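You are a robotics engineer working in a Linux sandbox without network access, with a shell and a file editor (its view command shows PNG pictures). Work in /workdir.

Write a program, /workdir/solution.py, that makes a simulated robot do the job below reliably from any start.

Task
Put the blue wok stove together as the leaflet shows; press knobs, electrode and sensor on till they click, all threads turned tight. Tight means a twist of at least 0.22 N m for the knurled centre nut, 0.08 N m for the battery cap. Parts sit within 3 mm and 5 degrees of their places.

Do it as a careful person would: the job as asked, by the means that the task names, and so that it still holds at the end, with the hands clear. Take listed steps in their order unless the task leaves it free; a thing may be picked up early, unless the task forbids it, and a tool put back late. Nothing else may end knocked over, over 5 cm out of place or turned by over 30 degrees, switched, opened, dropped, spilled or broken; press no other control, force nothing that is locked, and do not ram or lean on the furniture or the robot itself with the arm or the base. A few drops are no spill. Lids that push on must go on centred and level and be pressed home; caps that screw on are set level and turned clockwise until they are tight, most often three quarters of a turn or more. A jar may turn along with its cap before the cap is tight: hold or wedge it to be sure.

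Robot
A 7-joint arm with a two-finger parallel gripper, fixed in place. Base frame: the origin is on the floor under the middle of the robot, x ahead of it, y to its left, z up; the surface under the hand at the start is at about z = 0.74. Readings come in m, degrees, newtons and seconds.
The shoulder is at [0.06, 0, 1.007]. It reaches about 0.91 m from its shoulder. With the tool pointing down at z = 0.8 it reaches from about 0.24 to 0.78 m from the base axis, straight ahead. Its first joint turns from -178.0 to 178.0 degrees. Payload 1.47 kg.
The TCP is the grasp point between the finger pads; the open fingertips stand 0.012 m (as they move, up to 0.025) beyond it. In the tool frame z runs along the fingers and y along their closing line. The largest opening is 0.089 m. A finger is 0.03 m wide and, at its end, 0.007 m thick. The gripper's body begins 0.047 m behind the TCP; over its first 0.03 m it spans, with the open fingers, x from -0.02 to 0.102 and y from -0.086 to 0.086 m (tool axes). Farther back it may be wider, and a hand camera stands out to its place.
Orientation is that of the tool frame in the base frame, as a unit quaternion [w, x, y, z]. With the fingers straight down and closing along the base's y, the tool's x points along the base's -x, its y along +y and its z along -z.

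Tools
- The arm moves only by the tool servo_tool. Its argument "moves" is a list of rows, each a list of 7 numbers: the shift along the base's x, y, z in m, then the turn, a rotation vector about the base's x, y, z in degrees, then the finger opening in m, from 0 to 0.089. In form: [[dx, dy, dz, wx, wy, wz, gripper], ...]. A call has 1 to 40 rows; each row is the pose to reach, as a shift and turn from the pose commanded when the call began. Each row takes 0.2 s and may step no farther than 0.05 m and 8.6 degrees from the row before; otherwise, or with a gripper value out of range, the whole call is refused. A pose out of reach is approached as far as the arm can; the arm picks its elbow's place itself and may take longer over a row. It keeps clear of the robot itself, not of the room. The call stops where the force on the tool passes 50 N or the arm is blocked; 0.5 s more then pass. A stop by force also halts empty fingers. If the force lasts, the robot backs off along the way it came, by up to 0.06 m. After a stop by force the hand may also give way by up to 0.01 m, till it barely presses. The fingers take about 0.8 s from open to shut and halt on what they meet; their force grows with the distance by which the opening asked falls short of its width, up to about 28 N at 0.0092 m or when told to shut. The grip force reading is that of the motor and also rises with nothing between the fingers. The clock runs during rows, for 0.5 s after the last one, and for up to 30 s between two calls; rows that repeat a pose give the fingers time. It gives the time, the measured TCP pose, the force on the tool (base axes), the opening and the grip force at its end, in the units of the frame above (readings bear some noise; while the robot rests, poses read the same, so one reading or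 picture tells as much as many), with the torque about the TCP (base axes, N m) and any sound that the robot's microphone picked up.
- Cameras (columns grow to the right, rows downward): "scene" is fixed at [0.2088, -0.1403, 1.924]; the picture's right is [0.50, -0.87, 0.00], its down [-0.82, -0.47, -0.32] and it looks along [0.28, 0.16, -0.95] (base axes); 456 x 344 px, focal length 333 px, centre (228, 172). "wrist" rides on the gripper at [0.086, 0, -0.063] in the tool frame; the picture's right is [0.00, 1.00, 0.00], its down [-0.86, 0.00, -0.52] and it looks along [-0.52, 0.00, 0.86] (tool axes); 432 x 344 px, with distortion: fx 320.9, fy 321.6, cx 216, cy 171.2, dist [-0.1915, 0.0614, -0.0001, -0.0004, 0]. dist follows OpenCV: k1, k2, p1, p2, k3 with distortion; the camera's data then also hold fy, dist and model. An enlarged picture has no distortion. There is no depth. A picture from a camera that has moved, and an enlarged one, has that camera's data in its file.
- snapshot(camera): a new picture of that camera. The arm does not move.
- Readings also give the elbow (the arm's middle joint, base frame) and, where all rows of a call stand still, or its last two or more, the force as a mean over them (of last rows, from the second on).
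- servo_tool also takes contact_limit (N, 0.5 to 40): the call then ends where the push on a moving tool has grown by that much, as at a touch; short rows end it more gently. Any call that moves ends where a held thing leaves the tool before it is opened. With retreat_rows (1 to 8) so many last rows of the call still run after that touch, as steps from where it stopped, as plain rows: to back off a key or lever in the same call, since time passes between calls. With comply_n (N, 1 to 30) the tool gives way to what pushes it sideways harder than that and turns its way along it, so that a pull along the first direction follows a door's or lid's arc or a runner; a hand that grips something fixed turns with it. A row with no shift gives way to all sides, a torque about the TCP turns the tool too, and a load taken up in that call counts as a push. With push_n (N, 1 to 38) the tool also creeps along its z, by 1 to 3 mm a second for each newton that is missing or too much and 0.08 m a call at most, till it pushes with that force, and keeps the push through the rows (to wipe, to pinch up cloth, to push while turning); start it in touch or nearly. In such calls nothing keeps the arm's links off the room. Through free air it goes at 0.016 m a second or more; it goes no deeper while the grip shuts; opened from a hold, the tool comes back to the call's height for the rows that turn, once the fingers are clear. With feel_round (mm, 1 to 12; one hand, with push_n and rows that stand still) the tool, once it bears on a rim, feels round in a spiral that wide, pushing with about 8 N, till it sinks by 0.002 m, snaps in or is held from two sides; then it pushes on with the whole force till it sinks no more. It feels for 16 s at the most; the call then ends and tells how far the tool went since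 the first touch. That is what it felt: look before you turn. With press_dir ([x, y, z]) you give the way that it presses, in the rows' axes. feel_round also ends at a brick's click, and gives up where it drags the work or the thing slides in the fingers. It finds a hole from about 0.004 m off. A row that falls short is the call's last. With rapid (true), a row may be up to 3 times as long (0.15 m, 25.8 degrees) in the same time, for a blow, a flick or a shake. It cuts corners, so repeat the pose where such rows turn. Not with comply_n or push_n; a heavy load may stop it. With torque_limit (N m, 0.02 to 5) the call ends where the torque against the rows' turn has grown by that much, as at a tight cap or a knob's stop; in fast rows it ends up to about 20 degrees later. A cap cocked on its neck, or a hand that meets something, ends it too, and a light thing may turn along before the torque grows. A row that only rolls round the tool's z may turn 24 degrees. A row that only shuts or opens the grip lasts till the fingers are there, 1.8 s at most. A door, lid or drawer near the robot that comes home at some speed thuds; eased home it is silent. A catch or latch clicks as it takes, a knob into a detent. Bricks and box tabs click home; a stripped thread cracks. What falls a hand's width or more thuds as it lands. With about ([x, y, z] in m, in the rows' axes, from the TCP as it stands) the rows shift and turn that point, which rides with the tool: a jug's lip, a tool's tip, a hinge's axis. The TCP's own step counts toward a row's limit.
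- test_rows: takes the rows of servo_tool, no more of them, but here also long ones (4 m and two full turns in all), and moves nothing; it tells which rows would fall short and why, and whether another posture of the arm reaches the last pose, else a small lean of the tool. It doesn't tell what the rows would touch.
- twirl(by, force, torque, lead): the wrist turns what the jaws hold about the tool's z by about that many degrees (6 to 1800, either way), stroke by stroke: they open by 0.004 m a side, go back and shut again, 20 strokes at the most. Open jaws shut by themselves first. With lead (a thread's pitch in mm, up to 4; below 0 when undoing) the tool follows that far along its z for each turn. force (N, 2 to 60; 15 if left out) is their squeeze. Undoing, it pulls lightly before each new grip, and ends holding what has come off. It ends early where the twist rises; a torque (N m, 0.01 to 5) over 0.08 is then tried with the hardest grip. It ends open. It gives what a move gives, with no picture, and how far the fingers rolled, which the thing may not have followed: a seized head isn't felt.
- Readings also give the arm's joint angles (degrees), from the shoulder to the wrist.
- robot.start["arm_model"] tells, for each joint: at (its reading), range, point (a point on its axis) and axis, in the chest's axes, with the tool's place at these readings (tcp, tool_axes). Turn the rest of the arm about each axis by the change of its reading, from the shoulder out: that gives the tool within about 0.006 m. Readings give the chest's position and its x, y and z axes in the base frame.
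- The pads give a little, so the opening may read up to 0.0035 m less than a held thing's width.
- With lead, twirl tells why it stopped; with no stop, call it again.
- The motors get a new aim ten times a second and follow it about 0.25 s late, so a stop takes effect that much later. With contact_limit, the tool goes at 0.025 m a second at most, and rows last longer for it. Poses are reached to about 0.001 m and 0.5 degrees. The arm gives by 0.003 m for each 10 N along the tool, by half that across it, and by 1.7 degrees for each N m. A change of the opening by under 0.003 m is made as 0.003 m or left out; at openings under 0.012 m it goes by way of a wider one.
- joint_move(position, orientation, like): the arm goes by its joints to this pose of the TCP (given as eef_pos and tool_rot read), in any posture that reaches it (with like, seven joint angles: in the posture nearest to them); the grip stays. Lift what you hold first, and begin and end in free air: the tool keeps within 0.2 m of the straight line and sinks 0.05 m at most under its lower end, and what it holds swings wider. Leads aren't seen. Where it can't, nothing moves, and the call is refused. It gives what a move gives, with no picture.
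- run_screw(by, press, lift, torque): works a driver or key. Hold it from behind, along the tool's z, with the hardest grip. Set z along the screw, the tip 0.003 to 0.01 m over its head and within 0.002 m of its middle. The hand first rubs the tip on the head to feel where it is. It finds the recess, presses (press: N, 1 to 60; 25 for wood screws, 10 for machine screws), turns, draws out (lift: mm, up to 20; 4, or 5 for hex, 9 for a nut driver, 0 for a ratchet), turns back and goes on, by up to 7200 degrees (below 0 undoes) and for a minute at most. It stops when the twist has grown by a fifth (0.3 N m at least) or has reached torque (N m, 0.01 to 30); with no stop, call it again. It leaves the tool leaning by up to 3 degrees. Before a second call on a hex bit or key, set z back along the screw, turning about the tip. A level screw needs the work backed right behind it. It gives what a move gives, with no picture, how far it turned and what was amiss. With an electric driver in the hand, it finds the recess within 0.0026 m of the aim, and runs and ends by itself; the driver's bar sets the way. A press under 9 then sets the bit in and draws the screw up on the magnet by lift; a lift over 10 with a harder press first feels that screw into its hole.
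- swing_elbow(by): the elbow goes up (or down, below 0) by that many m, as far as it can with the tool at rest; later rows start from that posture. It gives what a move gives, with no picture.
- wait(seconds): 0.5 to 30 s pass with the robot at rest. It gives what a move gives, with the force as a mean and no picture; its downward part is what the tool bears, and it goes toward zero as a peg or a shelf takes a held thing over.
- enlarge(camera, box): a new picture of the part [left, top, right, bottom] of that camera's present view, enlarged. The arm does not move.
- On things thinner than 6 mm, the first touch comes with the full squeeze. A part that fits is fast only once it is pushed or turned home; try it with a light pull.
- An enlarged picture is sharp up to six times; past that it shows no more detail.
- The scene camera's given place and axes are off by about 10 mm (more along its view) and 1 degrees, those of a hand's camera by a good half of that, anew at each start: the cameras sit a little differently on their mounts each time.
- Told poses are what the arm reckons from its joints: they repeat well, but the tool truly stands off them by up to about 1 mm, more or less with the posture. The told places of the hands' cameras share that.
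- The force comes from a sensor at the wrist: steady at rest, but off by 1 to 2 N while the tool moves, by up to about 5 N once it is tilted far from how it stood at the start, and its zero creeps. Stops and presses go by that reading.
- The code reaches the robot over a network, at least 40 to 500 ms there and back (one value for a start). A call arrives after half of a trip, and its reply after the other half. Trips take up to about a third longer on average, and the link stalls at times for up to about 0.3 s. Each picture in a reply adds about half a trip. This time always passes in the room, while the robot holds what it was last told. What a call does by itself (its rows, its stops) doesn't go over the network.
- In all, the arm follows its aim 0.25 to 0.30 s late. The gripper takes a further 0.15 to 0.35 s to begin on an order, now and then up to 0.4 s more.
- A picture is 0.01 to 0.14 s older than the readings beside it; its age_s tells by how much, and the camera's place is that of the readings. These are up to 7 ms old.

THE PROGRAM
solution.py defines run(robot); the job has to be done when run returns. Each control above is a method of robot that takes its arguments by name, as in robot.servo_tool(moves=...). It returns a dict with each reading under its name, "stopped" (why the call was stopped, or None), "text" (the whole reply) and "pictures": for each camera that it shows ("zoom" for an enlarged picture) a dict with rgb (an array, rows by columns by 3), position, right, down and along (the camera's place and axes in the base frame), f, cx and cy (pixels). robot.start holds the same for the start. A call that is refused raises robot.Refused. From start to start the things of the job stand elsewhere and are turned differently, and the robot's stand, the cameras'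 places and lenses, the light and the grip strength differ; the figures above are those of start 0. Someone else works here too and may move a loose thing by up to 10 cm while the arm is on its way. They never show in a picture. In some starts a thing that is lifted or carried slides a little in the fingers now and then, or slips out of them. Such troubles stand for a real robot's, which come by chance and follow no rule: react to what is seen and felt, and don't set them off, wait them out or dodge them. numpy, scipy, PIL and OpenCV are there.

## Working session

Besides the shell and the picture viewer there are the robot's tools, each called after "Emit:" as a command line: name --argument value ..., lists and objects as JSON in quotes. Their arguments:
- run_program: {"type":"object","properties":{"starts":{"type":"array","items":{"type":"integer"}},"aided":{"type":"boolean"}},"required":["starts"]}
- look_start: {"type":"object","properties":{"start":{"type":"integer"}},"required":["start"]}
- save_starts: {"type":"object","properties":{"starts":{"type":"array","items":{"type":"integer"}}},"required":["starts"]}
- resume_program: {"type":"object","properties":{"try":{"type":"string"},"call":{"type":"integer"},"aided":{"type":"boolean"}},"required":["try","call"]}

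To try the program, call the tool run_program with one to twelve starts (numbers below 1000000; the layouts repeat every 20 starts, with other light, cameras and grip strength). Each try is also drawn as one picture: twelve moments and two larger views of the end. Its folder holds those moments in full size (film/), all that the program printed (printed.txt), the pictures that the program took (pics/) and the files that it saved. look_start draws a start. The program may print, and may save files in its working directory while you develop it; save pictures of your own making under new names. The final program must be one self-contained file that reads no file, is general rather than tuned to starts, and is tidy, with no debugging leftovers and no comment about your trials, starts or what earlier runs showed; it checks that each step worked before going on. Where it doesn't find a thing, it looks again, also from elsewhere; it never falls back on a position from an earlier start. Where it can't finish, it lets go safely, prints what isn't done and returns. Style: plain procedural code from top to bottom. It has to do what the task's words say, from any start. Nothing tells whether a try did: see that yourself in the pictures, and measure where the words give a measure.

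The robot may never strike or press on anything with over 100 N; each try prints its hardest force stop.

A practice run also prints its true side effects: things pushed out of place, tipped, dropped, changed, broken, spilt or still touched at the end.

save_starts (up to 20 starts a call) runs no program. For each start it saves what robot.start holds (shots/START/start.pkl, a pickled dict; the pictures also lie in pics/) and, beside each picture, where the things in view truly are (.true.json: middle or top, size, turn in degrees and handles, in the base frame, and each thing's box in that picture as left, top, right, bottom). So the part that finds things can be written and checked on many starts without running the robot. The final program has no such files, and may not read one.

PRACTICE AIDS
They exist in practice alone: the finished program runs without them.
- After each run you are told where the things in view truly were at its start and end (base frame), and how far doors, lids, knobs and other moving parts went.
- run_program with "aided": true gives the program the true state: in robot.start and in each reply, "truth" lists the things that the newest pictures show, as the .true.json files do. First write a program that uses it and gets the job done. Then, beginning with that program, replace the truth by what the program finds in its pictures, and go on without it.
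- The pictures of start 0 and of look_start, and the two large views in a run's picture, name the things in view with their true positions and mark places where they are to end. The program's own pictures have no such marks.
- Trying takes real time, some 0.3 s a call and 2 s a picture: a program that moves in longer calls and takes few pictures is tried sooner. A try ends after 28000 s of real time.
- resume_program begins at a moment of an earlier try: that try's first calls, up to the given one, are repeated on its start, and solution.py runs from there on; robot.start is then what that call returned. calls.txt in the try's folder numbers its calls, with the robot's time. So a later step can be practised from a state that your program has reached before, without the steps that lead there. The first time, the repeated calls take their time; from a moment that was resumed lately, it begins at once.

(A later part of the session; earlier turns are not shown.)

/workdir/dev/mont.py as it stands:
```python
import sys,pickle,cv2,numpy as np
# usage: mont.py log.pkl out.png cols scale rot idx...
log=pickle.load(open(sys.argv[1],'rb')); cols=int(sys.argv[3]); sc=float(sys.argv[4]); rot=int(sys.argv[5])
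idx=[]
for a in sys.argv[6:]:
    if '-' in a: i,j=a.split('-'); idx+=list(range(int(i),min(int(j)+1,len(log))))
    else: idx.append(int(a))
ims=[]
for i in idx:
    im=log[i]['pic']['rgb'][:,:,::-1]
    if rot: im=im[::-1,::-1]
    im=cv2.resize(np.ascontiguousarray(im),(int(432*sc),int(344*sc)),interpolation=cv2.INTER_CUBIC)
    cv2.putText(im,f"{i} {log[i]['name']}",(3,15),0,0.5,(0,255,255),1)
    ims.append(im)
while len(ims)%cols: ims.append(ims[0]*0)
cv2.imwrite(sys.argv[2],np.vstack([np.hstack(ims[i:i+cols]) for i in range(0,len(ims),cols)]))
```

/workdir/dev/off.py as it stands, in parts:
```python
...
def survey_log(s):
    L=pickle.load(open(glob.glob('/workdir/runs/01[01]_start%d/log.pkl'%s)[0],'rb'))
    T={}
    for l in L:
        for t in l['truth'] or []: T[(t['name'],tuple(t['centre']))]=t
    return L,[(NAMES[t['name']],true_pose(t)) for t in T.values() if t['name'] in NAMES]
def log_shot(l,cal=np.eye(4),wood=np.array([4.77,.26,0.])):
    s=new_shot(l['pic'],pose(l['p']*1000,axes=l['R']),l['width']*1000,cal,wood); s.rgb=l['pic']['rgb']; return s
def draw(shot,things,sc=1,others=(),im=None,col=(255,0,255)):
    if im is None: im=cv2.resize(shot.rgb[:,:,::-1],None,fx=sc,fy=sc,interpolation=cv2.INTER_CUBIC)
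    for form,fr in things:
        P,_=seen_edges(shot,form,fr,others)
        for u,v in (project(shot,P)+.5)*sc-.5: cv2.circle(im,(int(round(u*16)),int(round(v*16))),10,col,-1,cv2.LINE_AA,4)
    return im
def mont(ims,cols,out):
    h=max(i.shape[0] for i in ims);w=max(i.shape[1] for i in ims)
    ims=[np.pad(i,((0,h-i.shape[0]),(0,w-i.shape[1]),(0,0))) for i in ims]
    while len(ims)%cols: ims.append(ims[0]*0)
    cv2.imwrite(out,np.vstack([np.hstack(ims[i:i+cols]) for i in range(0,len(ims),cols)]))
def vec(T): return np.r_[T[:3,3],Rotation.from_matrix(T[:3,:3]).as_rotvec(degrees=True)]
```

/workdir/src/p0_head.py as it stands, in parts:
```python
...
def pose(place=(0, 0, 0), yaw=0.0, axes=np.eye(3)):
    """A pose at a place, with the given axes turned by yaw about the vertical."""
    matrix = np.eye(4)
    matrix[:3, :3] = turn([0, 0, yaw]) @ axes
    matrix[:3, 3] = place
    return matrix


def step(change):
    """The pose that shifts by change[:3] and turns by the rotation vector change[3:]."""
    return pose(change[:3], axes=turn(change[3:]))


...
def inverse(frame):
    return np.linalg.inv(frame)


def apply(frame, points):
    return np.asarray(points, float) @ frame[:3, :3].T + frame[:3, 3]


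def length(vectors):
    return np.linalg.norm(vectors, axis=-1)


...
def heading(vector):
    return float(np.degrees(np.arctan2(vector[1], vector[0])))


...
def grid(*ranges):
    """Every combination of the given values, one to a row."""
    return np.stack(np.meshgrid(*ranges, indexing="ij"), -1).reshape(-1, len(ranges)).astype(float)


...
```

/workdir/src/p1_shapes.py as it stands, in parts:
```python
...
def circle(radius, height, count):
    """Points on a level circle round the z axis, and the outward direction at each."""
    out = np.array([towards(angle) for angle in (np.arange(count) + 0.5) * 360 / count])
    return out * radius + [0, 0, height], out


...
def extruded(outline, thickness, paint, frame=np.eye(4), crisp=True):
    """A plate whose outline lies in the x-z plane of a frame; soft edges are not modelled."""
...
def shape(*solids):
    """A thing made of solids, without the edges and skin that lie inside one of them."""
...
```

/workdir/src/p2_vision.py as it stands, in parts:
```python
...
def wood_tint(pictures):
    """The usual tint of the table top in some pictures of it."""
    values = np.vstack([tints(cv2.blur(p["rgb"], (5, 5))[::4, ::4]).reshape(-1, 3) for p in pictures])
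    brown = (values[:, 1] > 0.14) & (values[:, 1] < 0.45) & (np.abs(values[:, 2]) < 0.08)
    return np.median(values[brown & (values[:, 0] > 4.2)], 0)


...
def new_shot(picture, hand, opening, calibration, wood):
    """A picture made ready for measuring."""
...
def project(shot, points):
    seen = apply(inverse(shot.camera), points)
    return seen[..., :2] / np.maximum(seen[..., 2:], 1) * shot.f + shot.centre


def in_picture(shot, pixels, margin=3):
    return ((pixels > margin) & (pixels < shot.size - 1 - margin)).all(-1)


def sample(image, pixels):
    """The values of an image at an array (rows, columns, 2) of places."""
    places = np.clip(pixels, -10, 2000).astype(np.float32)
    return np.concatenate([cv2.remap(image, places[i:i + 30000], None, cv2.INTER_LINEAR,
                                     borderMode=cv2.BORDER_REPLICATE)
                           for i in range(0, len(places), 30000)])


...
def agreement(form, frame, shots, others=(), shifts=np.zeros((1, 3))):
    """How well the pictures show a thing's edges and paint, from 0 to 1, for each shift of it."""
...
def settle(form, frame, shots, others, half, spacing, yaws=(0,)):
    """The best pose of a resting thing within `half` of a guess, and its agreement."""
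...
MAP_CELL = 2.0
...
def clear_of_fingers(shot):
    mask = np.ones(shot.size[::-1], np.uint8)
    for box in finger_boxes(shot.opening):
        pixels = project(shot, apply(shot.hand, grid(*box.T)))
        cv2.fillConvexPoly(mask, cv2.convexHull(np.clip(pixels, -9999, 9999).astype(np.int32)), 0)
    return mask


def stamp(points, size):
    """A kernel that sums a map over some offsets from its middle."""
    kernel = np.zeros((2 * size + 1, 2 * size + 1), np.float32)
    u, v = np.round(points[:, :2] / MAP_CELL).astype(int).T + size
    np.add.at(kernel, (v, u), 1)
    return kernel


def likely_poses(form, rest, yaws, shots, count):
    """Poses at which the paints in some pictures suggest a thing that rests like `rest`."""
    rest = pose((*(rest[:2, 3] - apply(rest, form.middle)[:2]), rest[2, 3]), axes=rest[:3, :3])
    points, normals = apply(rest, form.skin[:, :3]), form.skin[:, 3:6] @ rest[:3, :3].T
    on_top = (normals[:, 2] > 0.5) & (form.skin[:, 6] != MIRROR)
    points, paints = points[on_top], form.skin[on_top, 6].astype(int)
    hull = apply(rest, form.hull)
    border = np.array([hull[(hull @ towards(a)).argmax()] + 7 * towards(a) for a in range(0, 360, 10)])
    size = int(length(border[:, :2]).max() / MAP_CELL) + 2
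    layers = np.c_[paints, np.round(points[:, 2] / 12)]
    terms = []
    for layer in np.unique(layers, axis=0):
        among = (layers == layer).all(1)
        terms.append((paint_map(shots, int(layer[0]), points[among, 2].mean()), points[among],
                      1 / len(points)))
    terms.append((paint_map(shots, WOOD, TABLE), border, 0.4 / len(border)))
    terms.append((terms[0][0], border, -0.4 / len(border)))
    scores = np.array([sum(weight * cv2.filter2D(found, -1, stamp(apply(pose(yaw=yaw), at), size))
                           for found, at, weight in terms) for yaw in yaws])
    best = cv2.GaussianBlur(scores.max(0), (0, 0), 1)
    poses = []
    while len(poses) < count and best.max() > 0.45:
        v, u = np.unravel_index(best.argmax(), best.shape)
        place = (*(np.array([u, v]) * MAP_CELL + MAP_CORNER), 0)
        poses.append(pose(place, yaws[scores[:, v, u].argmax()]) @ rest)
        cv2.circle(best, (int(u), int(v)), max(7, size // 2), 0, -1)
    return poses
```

```bash
cd /workdir && python3 - <<'EOF'
s=open('src/p2_vision.py').read()
old=s[s.index("    hull = apply(rest, form.hull)\n    border"):s.index("    layers = np.c_[paints")]
new='''    hull = apply(rest, form.hull)
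    size = int((length(hull[:, :2]).max() + 14) / MAP_CELL) + 1
    gaps = cv2.distanceTransform(np.uint8(stamp(hull, size) == 0), cv2.DIST_L2, 5) * MAP_CELL
    border = (np.argwhere((gaps > 7) & (gaps < 12))[:, ::-1] - size) * MAP_CELL
    border = np.c_[border, np.zeros(len(border))]
    size += 2
'''
s=s.replace(old,new).replace("max(7, size // 2), 0, -1)","min(size - 4, 16), 0, -1)")
open('src/p2_vision.py','w').write(s)
EOF
cat > /tmp/t.py <<'EOF'
exec(open('/workdir/dev/off.py').read())
CAL=pickle.load(open('tmp/cal.pkl','rb')); _,POSES=pickle.load(open('tmp/col.pkl','rb'))
ims=[]
for s in map(int,sys.argv[2:]):
    L,T=survey_log(s); cal,f2=CAL[s]
    wood=wood_tint([l['pic'] for l in L if l['name']=='tile'])
    Z=[log_shot(l,cal,wood) for l in L if l['name'] in('tile',)]
    t=time.time(); out=[]
    for k,yaws in [('shield',[0]),('stove',np.arange(0,360,8)),('rack',np.arange(0,360,8)),('holder',np.arange(0,180,8))]:
        C=likely_poses(SHAPES[k],pose((0,0,TABLE)),yaws,Z,3)
        R=[]
        for c in C:
            ys=(0,) if len(yaws)==1 else (-6,-3,0,3,6,174,177,180,183,186)
            R.append(settle(SHAPES[k],c,Z,(),12,3,ys))
        i=np.argmax([r[1] for r in R]); f=R[i][0]
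        tr=[p for a,p in POSES[s] if a=={'rack':'support','holder':'sensor'}.get(k,k)]
        if k=='rack': tr=[pose(np.mean([p[:3,3] for p in tr],0),axes=tr[0][:3,:3])]
        out.append(f"{k} {i} {[round(r[1],2) for r in R]} {vec(inverse(tr[0])@f)[[0,1,5]] if tr else ''}")
        if k in('rack','holder') and len(ims)<12:
            z=min(Z,key=lambda z:length(project(z,f[:3,3])-z.size/2))
            u,v=np.clip(project(z,f[:3,3]),100,z.size-100).astype(int)
            ims.append(draw(z,[(SHAPES[k],f)],2.2)[int((v-100)*2.2):int((v+100)*2.2),int((u-100)*2.2):int((u+100)*2.2)])
    print(s,round(time.time()-t),' | '.join(out))
mont(ims,4,sys.argv[1])
EOF
python3 /tmp/t.py tmp/a.png 0 1 2 3 4 5 6 7 8 9 > /tmp/o1 & python3 /tmp/t.py tmp/b.png 10 11 12 13 14 15 16 17 18 19 > /tmp/o2; wait; cat /tmp/o1 /tmp/o2
```

```text
0 35 shield 0 [0.82, 0.24, 0.18] [0. 0. 0.] | stove 0 [0.7, 0.34, 0.33] [ 0.06 -0.06  0.01] | rack 0 [0.49, 0.22, 0.17] [-43.92   2.51 179.83] | holder 0 [0.85, 0.39, 0.51] [ -0.36  -0.22 -86.  ]
1 32 shield 0 [0.84, 0.31, 0.11] [-0.01  0.    0.  ] | stove 0 [0.71, 0.34, 0.31] [-0.08 -0.06  0.02] | rack 0 [0.43, 0.3, 0.18] [ -44.8    -2.66 -179.84] | holder 0 [0.81, 0.42, 0.53] [  0.92  -0.07 103.42]
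2 33 shield 0 [0.82, 0.26, 0.15] [0.   0.01 0.  ] | stove 0 [0.68, 0.28, 0.31] [ 0.08  0.09 -0.01] | rack 0 [0.46, 0.28, 0.25] [ -43.56   -2.72 -179.96] | holder 0 [0.8, 0.33, 0.5] [-0.6   0.65 47.04]
3 36 shield 0 [0.82, 0.25, 0.09] [-0.    0.01  0.  ] | stove 0 [0.68, 0.3, 0.37] [ 0.15  0.02 -0.01] | rack 0 [0.49, 0.24, 0.25] [ -44.26    1.92 -179.76] | holder 0 [0.84, 0.38, 0.45] [  0.34  -0.24 -98.96]
4 35 shield 0 [0.81, 0.28, 0.09] [-0.03 -0.01  0.  ] | stove 0 [0.68, 0.29, 0.31] [0.21 0.01 0.  ] | rack 0 [0.48, 0.19, 0.25] [-43.85  -2.46 179.92] | holder 0 [0.66, 0.34, 0.35] [ 0.97 -0.62 57.36]
5 33 shield 0 [0.8, 0.3, 0.16] [0.01 0.01 0.  ] | stove 0 [0.71, 0.33, 0.29] [-0.01 -0.05 -0.04] | rack 0 [0.47, 0.22, 0.24] [-44.08  -2.4  179.68] | holder 0 [0.79, 0.36, 0.37] [  0.75  -0.5  -90.34]
6 33 shield 0 [0.83, 0.23, 0.06] [0.   0.01 0.  ] | stove 0 [0.71, 0.35, 0.35] [ 0.02 -0.01 -0.01] | rack 0 [0.51, 0.25, 0.18] [ -43.82   -2.75 -180.  ] | holder 0 [0.77, 0.41, 0.38] [   0.19   -0.42 -140.81]
7 33 shield 0 [0.85, 0.28, 0.25] [-0.01  0.    0.  ] | stove 0 [0.69, 0.31, 0.26] [ 0.19 -0.05  0.01] | rack 0 [0.51, 0.16, 0.24] [ -44.08   -2.95 -179.91] | holder 0 [0.82, 0.26, 0.39] [-0.3   0.13 84.43]
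8 34 shield 0 [0.84, 0.34, 0.18] [0.01 0.   0.  ] | stove 0 [0.71, 0.35, 0.36] [ 0.07 -0.02 -0.05] | rack 0 [0.48, 0.37, 0.21] [-44.17  -3.3  179.8 ] | holder 0 [0.76, 0.22, 0.4] [ 0.34 -0.04 82.86]
9 33 shield 0 [0.8, 0.24, 0.08] [ 0. -0.  0.] | stove 0 [0.68, 0.33, 0.34] [ 0.04 -0.14  0.02] | rack 0 [0.49, 0.18, 0.24] [-44.23  -2.43 179.9 ] | holder 0 [0.74, 0.39, 0.55] [  1.27   0.34 -87.31]
10 35 shield 0 [0.84, 0.31, 0.09] [-0.02 -0.01  0.  ] | stove 0 [0.71, 0.31, 0.32] [ 0.14 -0.09  0.02] | rack 0 [0.51, 0.15, 0.32] [ -43.88   -2.88 -179.92] | holder 0 [0.82, 0.36, 0.41] [   0.41   -0.42 -107.74]
11 33 shield 0 [0.83, 0.26, 0.22] [0.01 0.   0.  ] | stove 0 [0.72, 0.32, 0.33] [ 0.    0.   -0.01] | rack 0 [0.51, 0.26, 0.24] [ -44.26   -2.67 -179.81] | holder 0 [0.86, 0.4, 0.32] [  -0.94    0.34 -117.47]
12 33 shield 0 [0.82, 0.31, 0.14] [-0.01 -0.01  0.  ] | stove 0 [0.7, 0.32, 0.29] [ 0.12  0.1  -0.06] | rack 0 [0.49, 0.41, 0.18] [ -44.03   -2.76 -179.61] | holder 0 [0.82, 0.38, 0.46] [ 1.1  -0.28 88.06]
13 34 shield 0 [0.82, 0.3, 0.13] [ 0.01 -0.    0.  ] | stove 0 [0.69, 0.3, 0.32] [ 0.08  0.02 -0.04] | rack 0 [0.45, 0.15, 0.25] [ -44.33   -3.06 -179.99] | holder 0 [0.81, 0.34, 0.34] [ 0.92 -0.07 91.93]
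14 34 shield 0 [0.42, 0.23, 0.05] [-5.03 -3.62  0.  ] | stove 0 [0.69, 0.33, 0.41] [0.11 0.11 0.01] | rack 0 [0.46, 0.19, 0.25] [-43.97  -1.82 179.84] | holder 0 [0.79, 0.42, 0.36] [-1.45  0.14 97.66]
15 34 shield 0 [0.85, 0.29, 0.19] [0. 0. 0.] | stove 0 [0.68, 0.31, 0.26] [ 0.11 -0.07  0.02] | rack 0 [0.48, 0.16, 0.13] [-44.14  -2.88 179.91] | holder 0 [0.79, 0.39, 0.35] [  0.61   0.08 -75.37]
16 34 shield 0 [0.8, 0.22, 0.12] [-0.    0.03  0.  ] | stove 0 [0.71, 0.32, 0.3] [ 0.03 -0.15  0.03] | rack 0 [0.47, 0.32, 0.21] [-44.17   2.36 179.93] | holder 0 [0.76, 0.38, 0.24] [ 0.92 -0.71 56.8 ]
17 33 shield 0 [0.83, 0.23, 0.05] [-0.   -0.01  0.  ] | stove 0 [0.71, 0.33, 0.34] [0.06 0.04 0.01] | rack 0 [0.5, 0.2, 0.4] [-44.11  -2.18 179.94] | holder 0 [0.85, 0.44, 0.5] [  1.18  -0.44 -99.75]
18 33 shield 0 [0.81, 0.29, 0.14] [-0.01  0.    0.  ] | stove 0 [0.69, 0.31, 0.29] [ 0.12 -0.03  0.02] | rack 0 [0.44, 0.26, 0.22] [-44.09  -3.21 179.91] | holder 0 [0.77, 0.38, 0.42] [-0.79  0.07 94.6 ]
19 34 shield 0 [0.83, 0.3, 0.09] [-0. -0.  0.] | stove 0 [0.68, 0.3, 0.32] [ 0.07 -0.03  0.  ] | rack 0 [0.48, 0.25, 0.18] [ -44.08    2.08 -179.95] | holder 0 [0.87, 0.44, 0.56] [ -0.33  -0.02 -90.06]
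```

View /workdir/tmp/a.png

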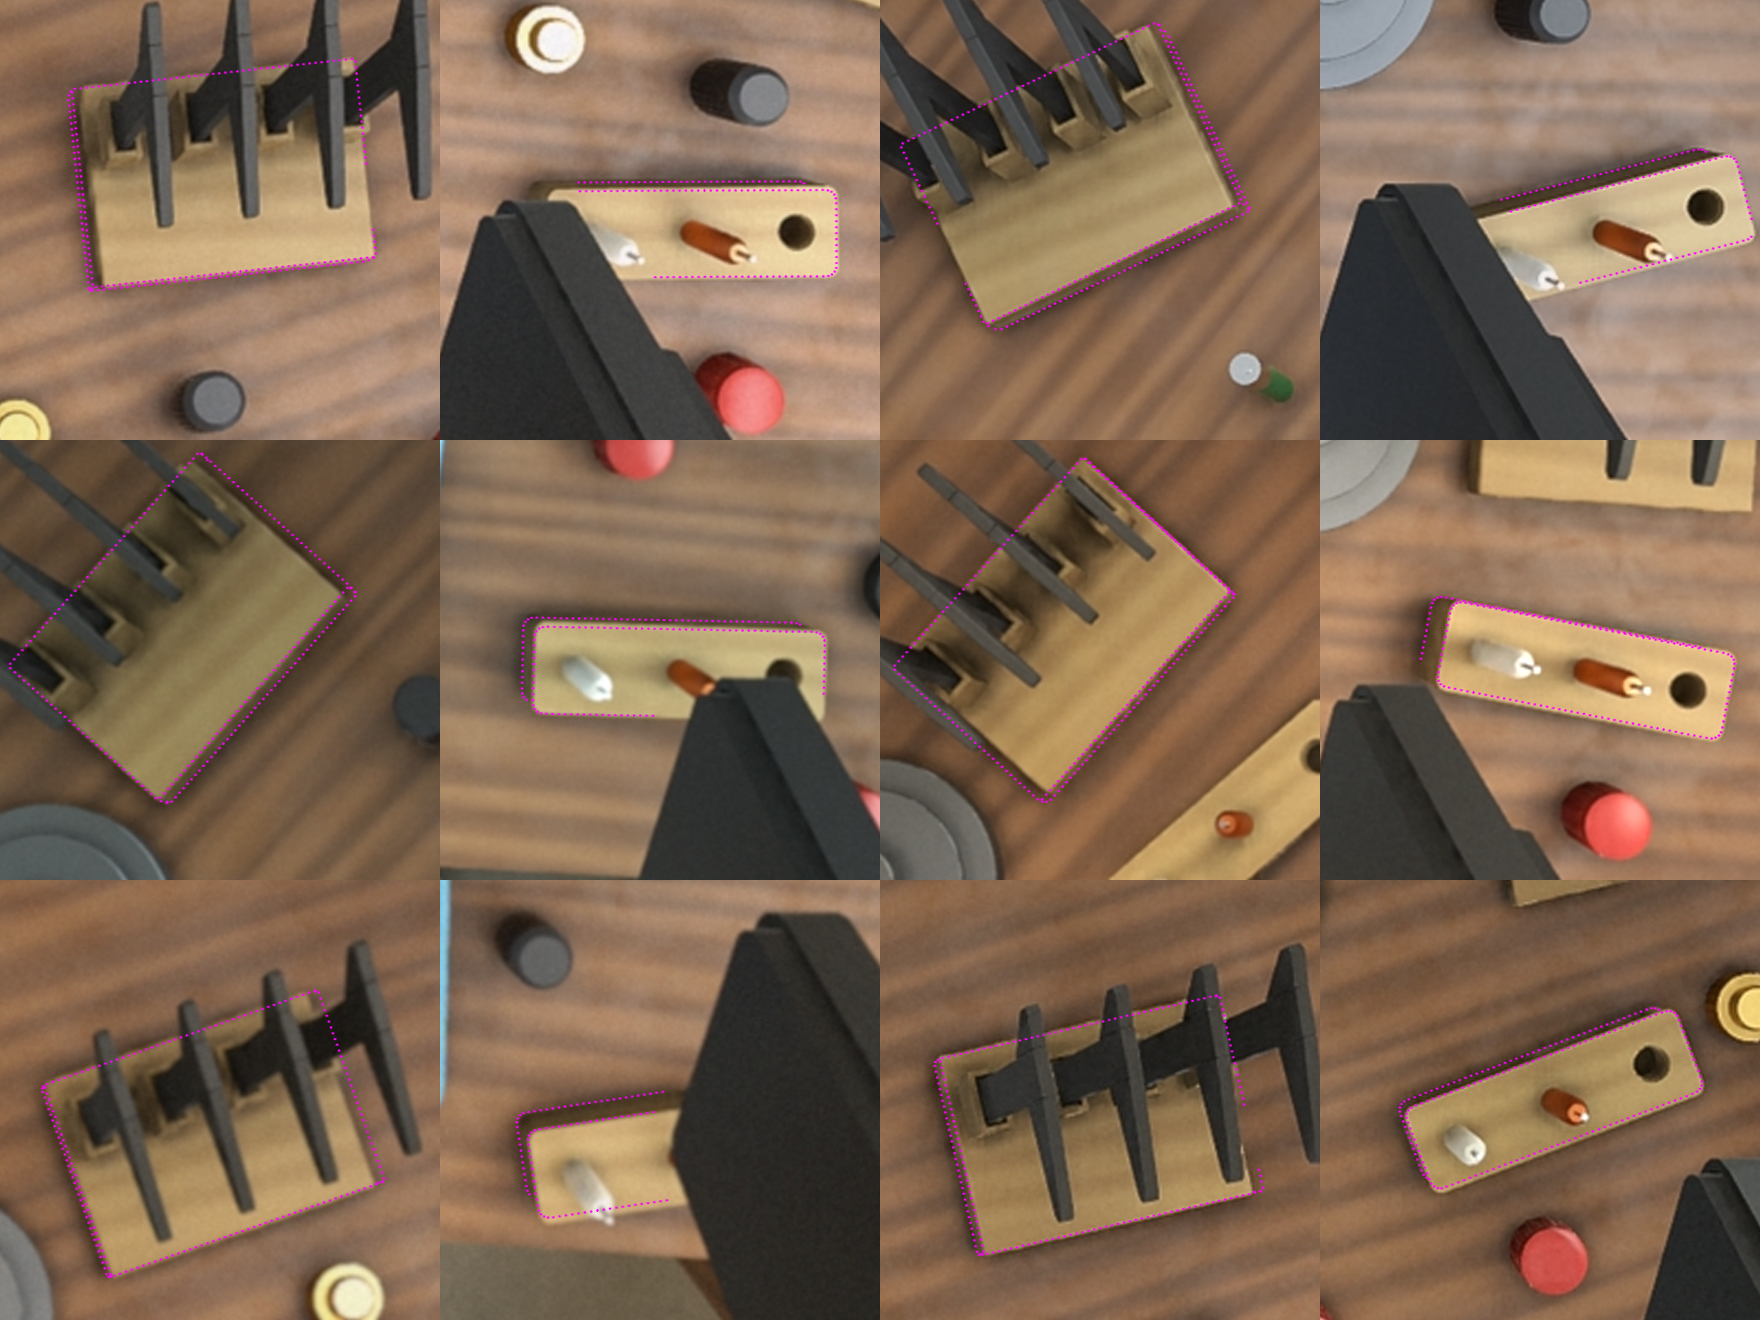

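```bash
cd /workdir && cat > /tmp/t.py <<'EOF'
exec(open('/workdir/dev/off.py').read())
CAL=pickle.load(open('tmp/cal.pkl','rb')); _,POSES=pickle.load(open('tmp/col.pkl','rb'))
ims=[]
for s in range(20):
    L,T=survey_log(s); cal,f2=CAL[s]
    Z=[log_shot(l,cal) for l in L if l['name'] in('wide',)]
    # ortho view in stove frame: x -250..450, y -620..620, 3mm
    X,Y=np.meshgrid(np.arange(620,-620,-3.),np.arange(450,-250,-3.))
    P=apply(f2,np.stack([Y,X,0*X],-1))
    best=np.full(X.shape,1e9); im=np.zeros((*X.shape,3),np.uint8)
    for z in Z:
        px=project(z,P); ok=in_picture(z,px,0)&(sample(clear_of_fingers(z),px)>0)
        d=np.where(ok,length(px-z.size/2),1e9); m=d<best; best=np.minimum(d,best)
        im[m]=sample(z.rgb,px)[m]
    im=im[:,:,::-1].copy(); sh=apply(inverse(f2),[60,0,740])
    cv2.circle(im,(int((620-sh[1])/3),int((450-sh[0])/3)),int(715/3),(0,255,0),1)
    cv2.putText(im,str(s),(3,15),0,0.6,(0,255,255),2); ims.append(im)
mont(ims,4,'tmp/a.png')
EOF
python3 /tmp/t.py
```

```text
(no output)
```

View /workdir/tmp/a.png

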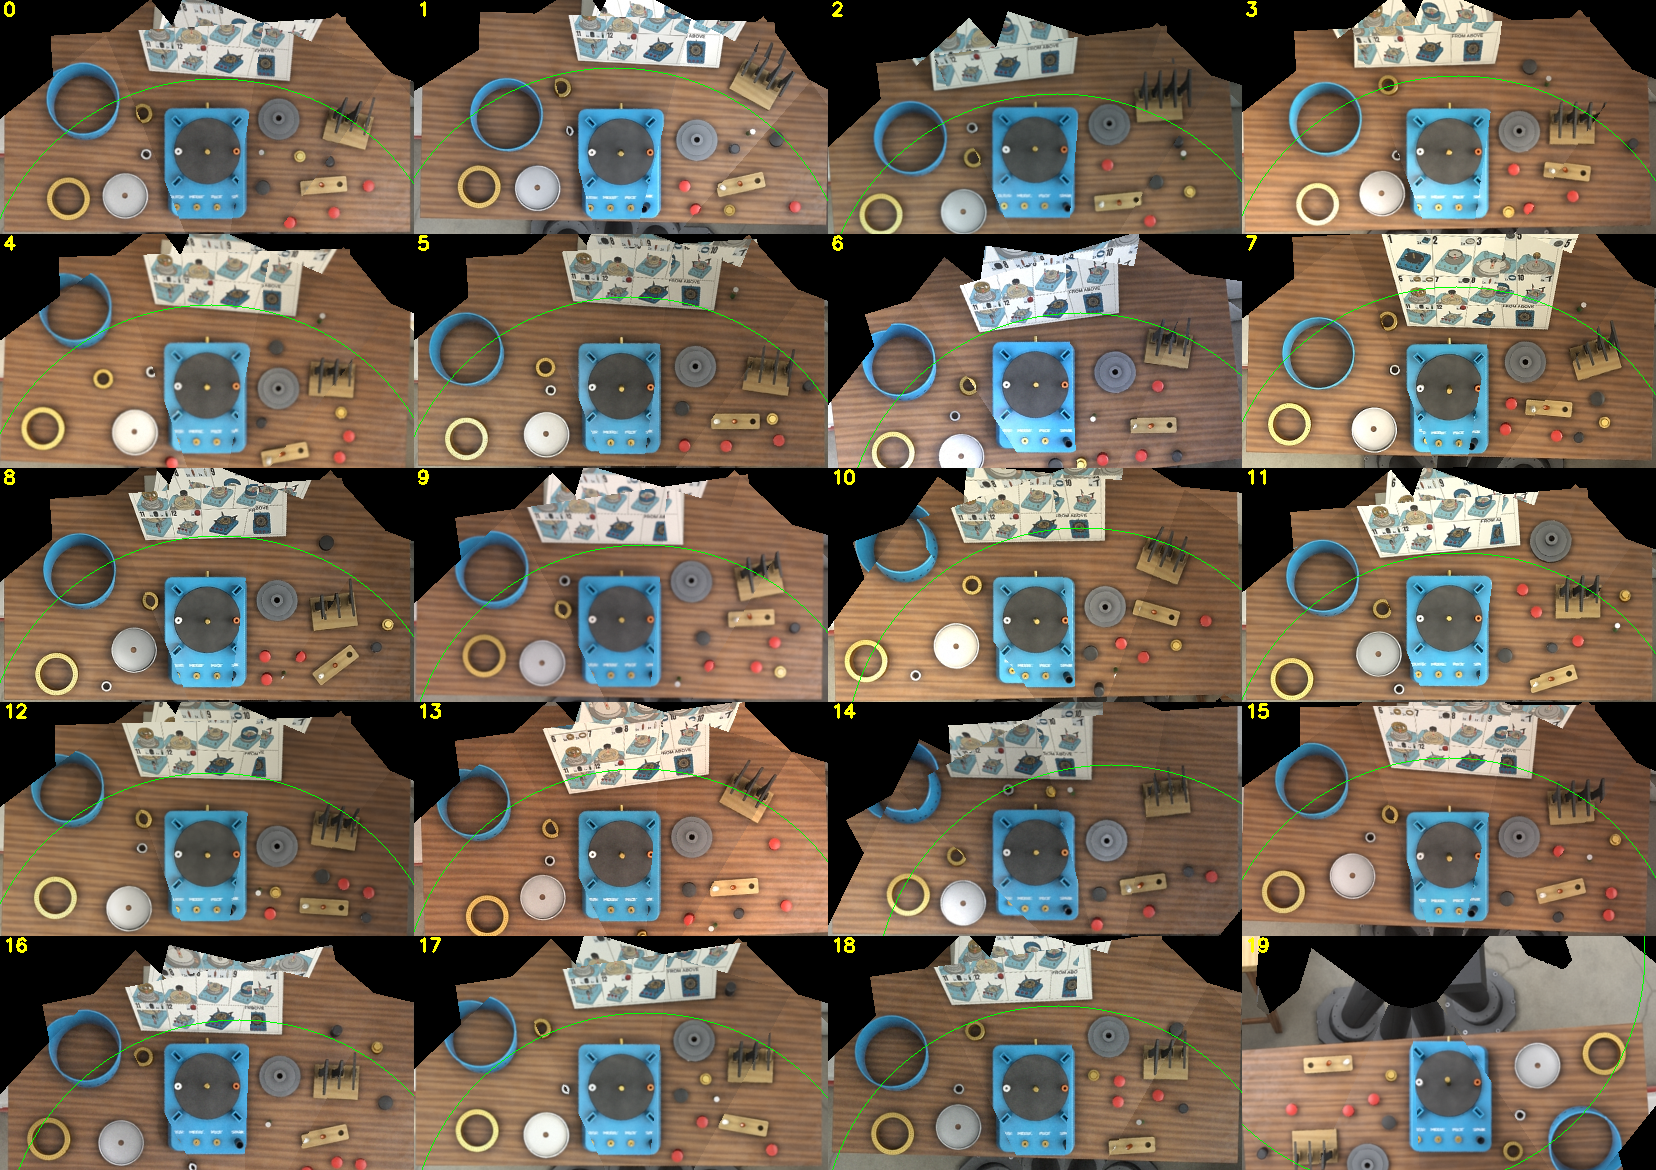

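```bash
cd /workdir && cat > /tmp/t.py <<'EOF'
exec(open('/workdir/dev/off.py').read())
from scipy.optimize import least_squares
import json
st=pickle.load(open('shots/0/start.pkl','rb')); p=st['pictures']['scene']
z=new_shot(p,np.eye(4),80,np.eye(4),np.array([4.7,.26,0]))
uv=np.array([[230,106],[320,138],[350,63],[249,28]],float)
def corners(q):
    x,y,yaw,W,lean,Ls=q
    return apply(pose((x,y,TABLE),yaw),[[0,W/2,0],[0,-W/2,0],[Ls*np.sin(np.radians(lean)),-W/2,Ls*np.cos(np.radians(lean))],[Ls*np.sin(np.radians(lean)),W/2,Ls*np.cos(np.radians(lean))]])
r=least_squares(lambda q:(project(z,corners(q))-uv).ravel(),[790,0,0,425,30,300]); print(r.x,r.fun)
CAL=pickle.load(open('tmp/cal.pkl','rb'))
ims=[]
for s,(x,y,yaw) in ((7,(170,-85,0)),(0,(225,-30,-3)),(5,(238,-68,-4))):
    L,T=survey_log(s); cal,f2=CAL[s]
    Z=[log_shot(l,cal) for l in L if l['name'] in('wide',)]
    for W in (420,425,430,435):
        form=shape(extruded([(-W/2,0),(W/2,0),(W/2,300),(-W/2,300)],1,BRIGHT,pose(yaw=90)))
        f=f2@pose((x,y,0),yaw)@step([0,0,0,0,r.x[4],0])
        f=fit(form,f,Z,(20,20,0,0,10,5),pivot=pose(f[:3,3],heading(f[:3,0])),reaches=(20,12,8,5,3,2))
        print(s,W,vec(inverse(f2)@f),agreement(form,f,Z))
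    ims+=[draw(z,[(form,f)],1) for z in Z[:3]]
mont(ims,3,'tmp/a.png')
EOF
python3 /tmp/t.py
```

```text
[829.39  10.74   8.31 374.33  40.54 295.25] [-0.87 -0.19 -1.45 -0.68  1.69 -0.69  0.34  1.51]
7 420 [170.53 -85.9   -0.92   0.43  28.47  -1.3 ] [0.72]
7 425 [170.61 -85.62  -0.87   0.48  30.17  -1.39] [0.71]
7 430 [170.66 -87.55  -0.79   0.42  31.72  -1.27] [0.64]
7 435 [170.69 -82.87  -0.61   0.49  37.05  -1.31] [0.58]
0 420 [224.13 -37.63  -0.62   1.    27.18  -4.07] [0.76]
0 425 [224.14 -37.44  -0.48   1.08  29.71  -4.09] [0.76]
0 430 [224.35 -33.25  -0.33   1.    28.1   -4.13] [0.69]
0 435 [224.46 -30.92  -0.15   0.98  28.31  -4.14] [0.68]
5 420 [236.33 -67.74  -0.62   0.86  27.41  -3.77] [0.67]
5 425 [236.31 -67.83  -0.52   0.94  29.4   -3.76] [0.69]
5 430 [236.25 -69.29  -0.39   1.02  32.06  -3.73] [0.63]
5 435 [236.33 -66.49  -0.21   1.35  41.26  -3.65] [0.58]
```

View /workdir/tmp/a.png

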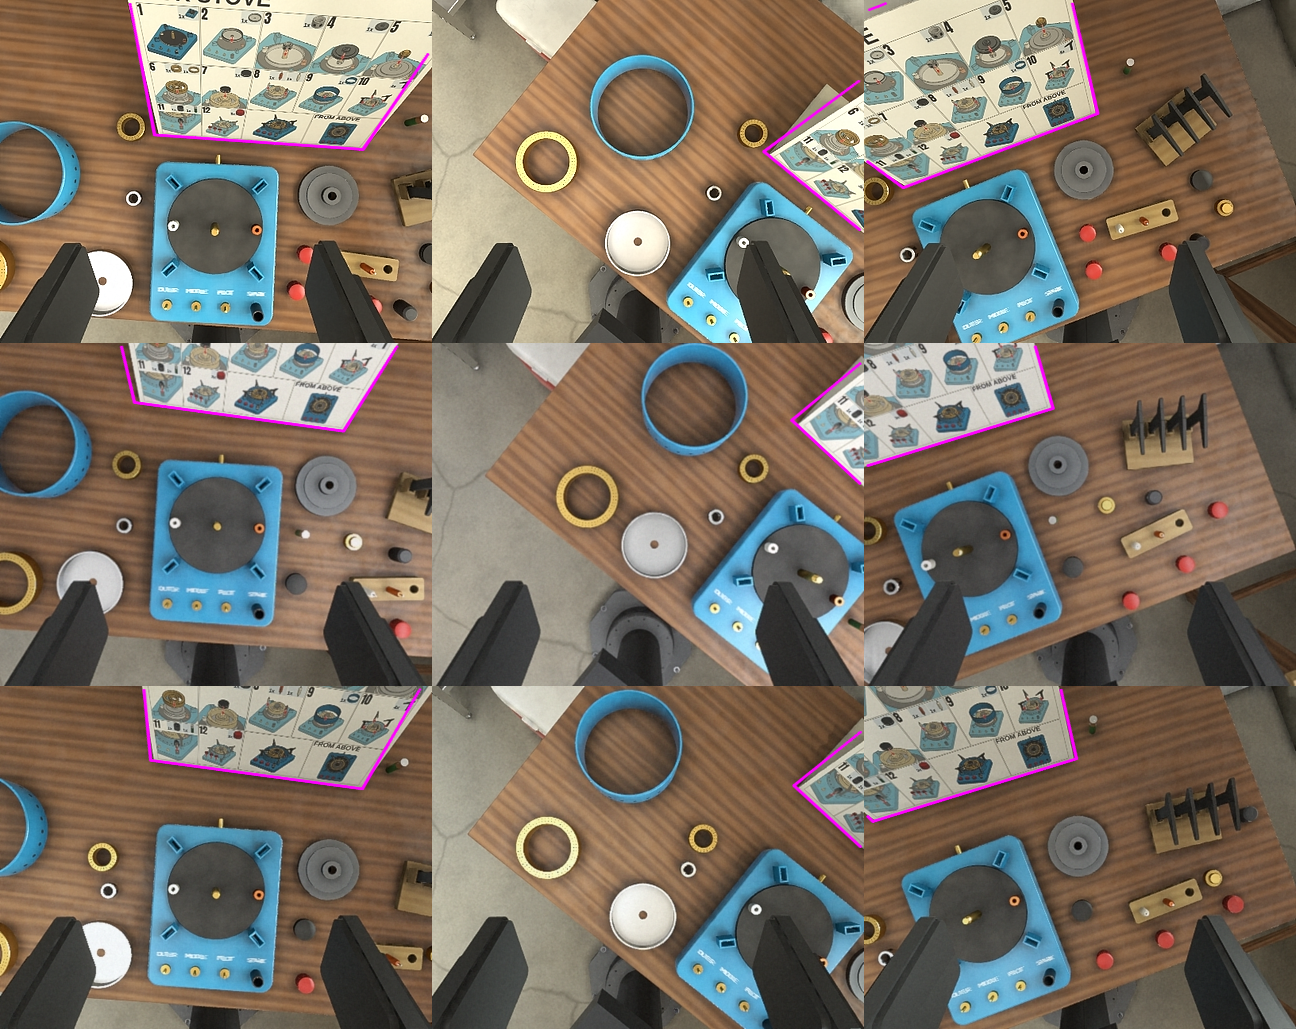

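```bash
cd /workdir && cat > /tmp/t.py <<'EOF'
exec(open('/workdir/dev/off.py').read())
CAL=pickle.load(open('tmp/cal.pkl','rb'))
for s in range(20):
    st=pickle.load(open(f'shots/{s}/start.pkl','rb')); p=st['pictures']['scene']
    wood=wood_tint([p]); z=new_shot(p,pose((0,0,5000)),80,np.eye(4),wood)
    G=grid(np.arange(-850,850,8.),np.arange(-850,850,8.),[TABLE]); r=length(G[:,:2]-[60,0]); G=G[(r>250)&(r<800)]
    px=project(z,G); ok=in_picture(z,px); u,v=px[ok].round().astype(int).T; G=G[ok]
    az=np.degrees(np.arctan2(G[:,1],G[:,0]-60))
    b=z.paints[BLUE,v,u]>128; w=z.paints[WOOD,v,u]>128
    sa=heading(CAL[s][1][:2,3]-[60,0])
    print(s,round(sa),'blue',round(np.median(az[b])-sa),'wood',np.percentile(az[w],[3,50,97])-sa,'hand',round(heading(np.array(st['eef_pos'])-[.06,0,0])-sa),st['eef_pos'],st['chest position'] if 'chest position' in st else [k for k in st])
EOF
python3 /tmp/t.py; ls runs/004_start0/ runs/004_start0/pics | head -30
```

```text
0 3 blue -4 wood [-61.6  -18.46  59.09] hand 13 [0.4485, 0.1149, 0.9985] [-0.0001, 0.0002, 1.0071]
1 -1 blue 10 wood [-60.3    7.49  58.64] hand -8 [0.4233, -0.0608, 1.0481] [0.0001, -0.0001, 1.007]
2 -42 blue -3 wood [-62.43 -10.23  56.88] hand 21 [0.4384, -0.1469, 1.0277] [0.0001, -0.0, 1.007]
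3 3 blue -4 wood [-59.57 -19.84  56.07] hand 17 [0.4431, 0.1331, 0.9973] [0.0, -0.0, 1.0072]
4 -41 blue 6 wood [-66.01  13.9   59.95] hand -24 [0.2534, -0.4116, 1.0975] [0.0002, -0.0, 1.0072]
5 4 blue 13 wood [-69.36  12.3   65.99] hand -28 [0.4326, -0.1657, 1.03] [0.0001, 0.0001, 1.0071]
6 -36 blue 2 wood [-68.77  -1.09  50.45] hand -14 [0.2637, -0.2409, 1.0675] [-0.0001, 0.0, 1.0071]
7 4 blue 7 wood [-70.92  19.54  60.22] hand -12 [0.4492, -0.053, 1.0439] [0.0001, -0.0001, 1.0071]
8 -40 blue 2 wood [-57.29  -2.26  55.97] hand -56 [0.0178, -0.3704, 1.0857] [0.0001, -0.0, 1.007]
9 9 blue 12 wood [-66.01 -16.98  56.78] hand -24 [0.4502, -0.107, 1.0442] [-0.0, -0.0, 1.007]
10 17 blue 0 wood [-75.83 -29.01  53.97] hand 21 [0.3886, 0.2513, 1.0978] [0.0001, -0.0001, 1.0068]
11 -41 blue 9 wood [-62.93 -14.48  52.75] hand -22 [0.2242, -0.3171, 1.0382] [0.0002, -0.0002, 1.007]
12 3 blue 9 wood [-65.34  12.26  59.69] hand -9 [0.4421, -0.0347, 1.0681] [-0.0, -0.0001, 1.0071]
13 5 blue 11 wood [-69.72 -21.6   61.05] hand -25 [0.4408, -0.1394, 1.0606] [0.0001, 0.0001, 1.007]
14 27 blue 7 wood [-73.3  -24.    42.29] hand -3 [0.3579, 0.1304, 1.0618] [-0.0001, -0.0, 1.0069]
15 2 blue 13 wood [-68.24  -0.38  62.09] hand 12 [0.4521, 0.099, 1.0367] [-0.0002, 0.0001, 1.0071]
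16 -34 blue 1 wood [-65.59 -17.07  52.88] hand -54 [0.0738, -0.4852, 1.0423] [0.0, -0.0001, 1.0069]
17 8 blue 3 wood [-93.85 -23.86  53.67] hand 31 [0.4361, 0.3086, 1.008] [0.0001, 0.0002, 1.0069]
18 10 blue 6 wood [-55.08  -8.09  53.14] hand -42 [0.36, -0.1878, 1.0939] [-0.0002, -0.0, 1.007]
19 13 blue -2 wood [-69.4  -31.32  49.75] hand 23 [0.4502, 0.2873, 1.0423] [-0.0, -0.0, 1.007]
runs/004_start0/:
calls.txt
film
film.png
log.pkl
pics
printed.txt
solution.py

runs/004_start0/pics:
000_scene.json
000_scene.png
000_wrist.json
000_wrist.png
003_wrist.json
003_wrist.png
004_zoom.json
004_zoom.png
005_zoom.json
005_zoom.png
007_zoom.json
007_zoom.png
008_zoom.json
008_zoom.png
009_zoom.json
009_zoom.png
010_zoom.json
010_zoom.png
011_zoom.json
011_zoom.png
```

```bash
cd /workdir && python3 -c "
import pickle
L=pickle.load(open('runs/004_start0/log.pkl','rb')); print([(i,l['name']) for i,l in enumerate(L)])"; python3 dev/mont.py runs/004_start0/log.pkl tmp/a.png 4 1.05 0 3-14
```

```text
[(0, 'leaf'), (1, 'leaf'), (2, 'leaf'), (3, 'leaf'), (4, 'leaf'), (5, 'leaf'), (6, 'leaf'), (7, 'leaf'), (8, 'leaf'), (9, 'leaf'), (10, 'leaf'), (11, 'leaf'), (12, 'leaf'), (13, 'leaf'), (14, 'leaf'), (15, 'leaf')]
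```

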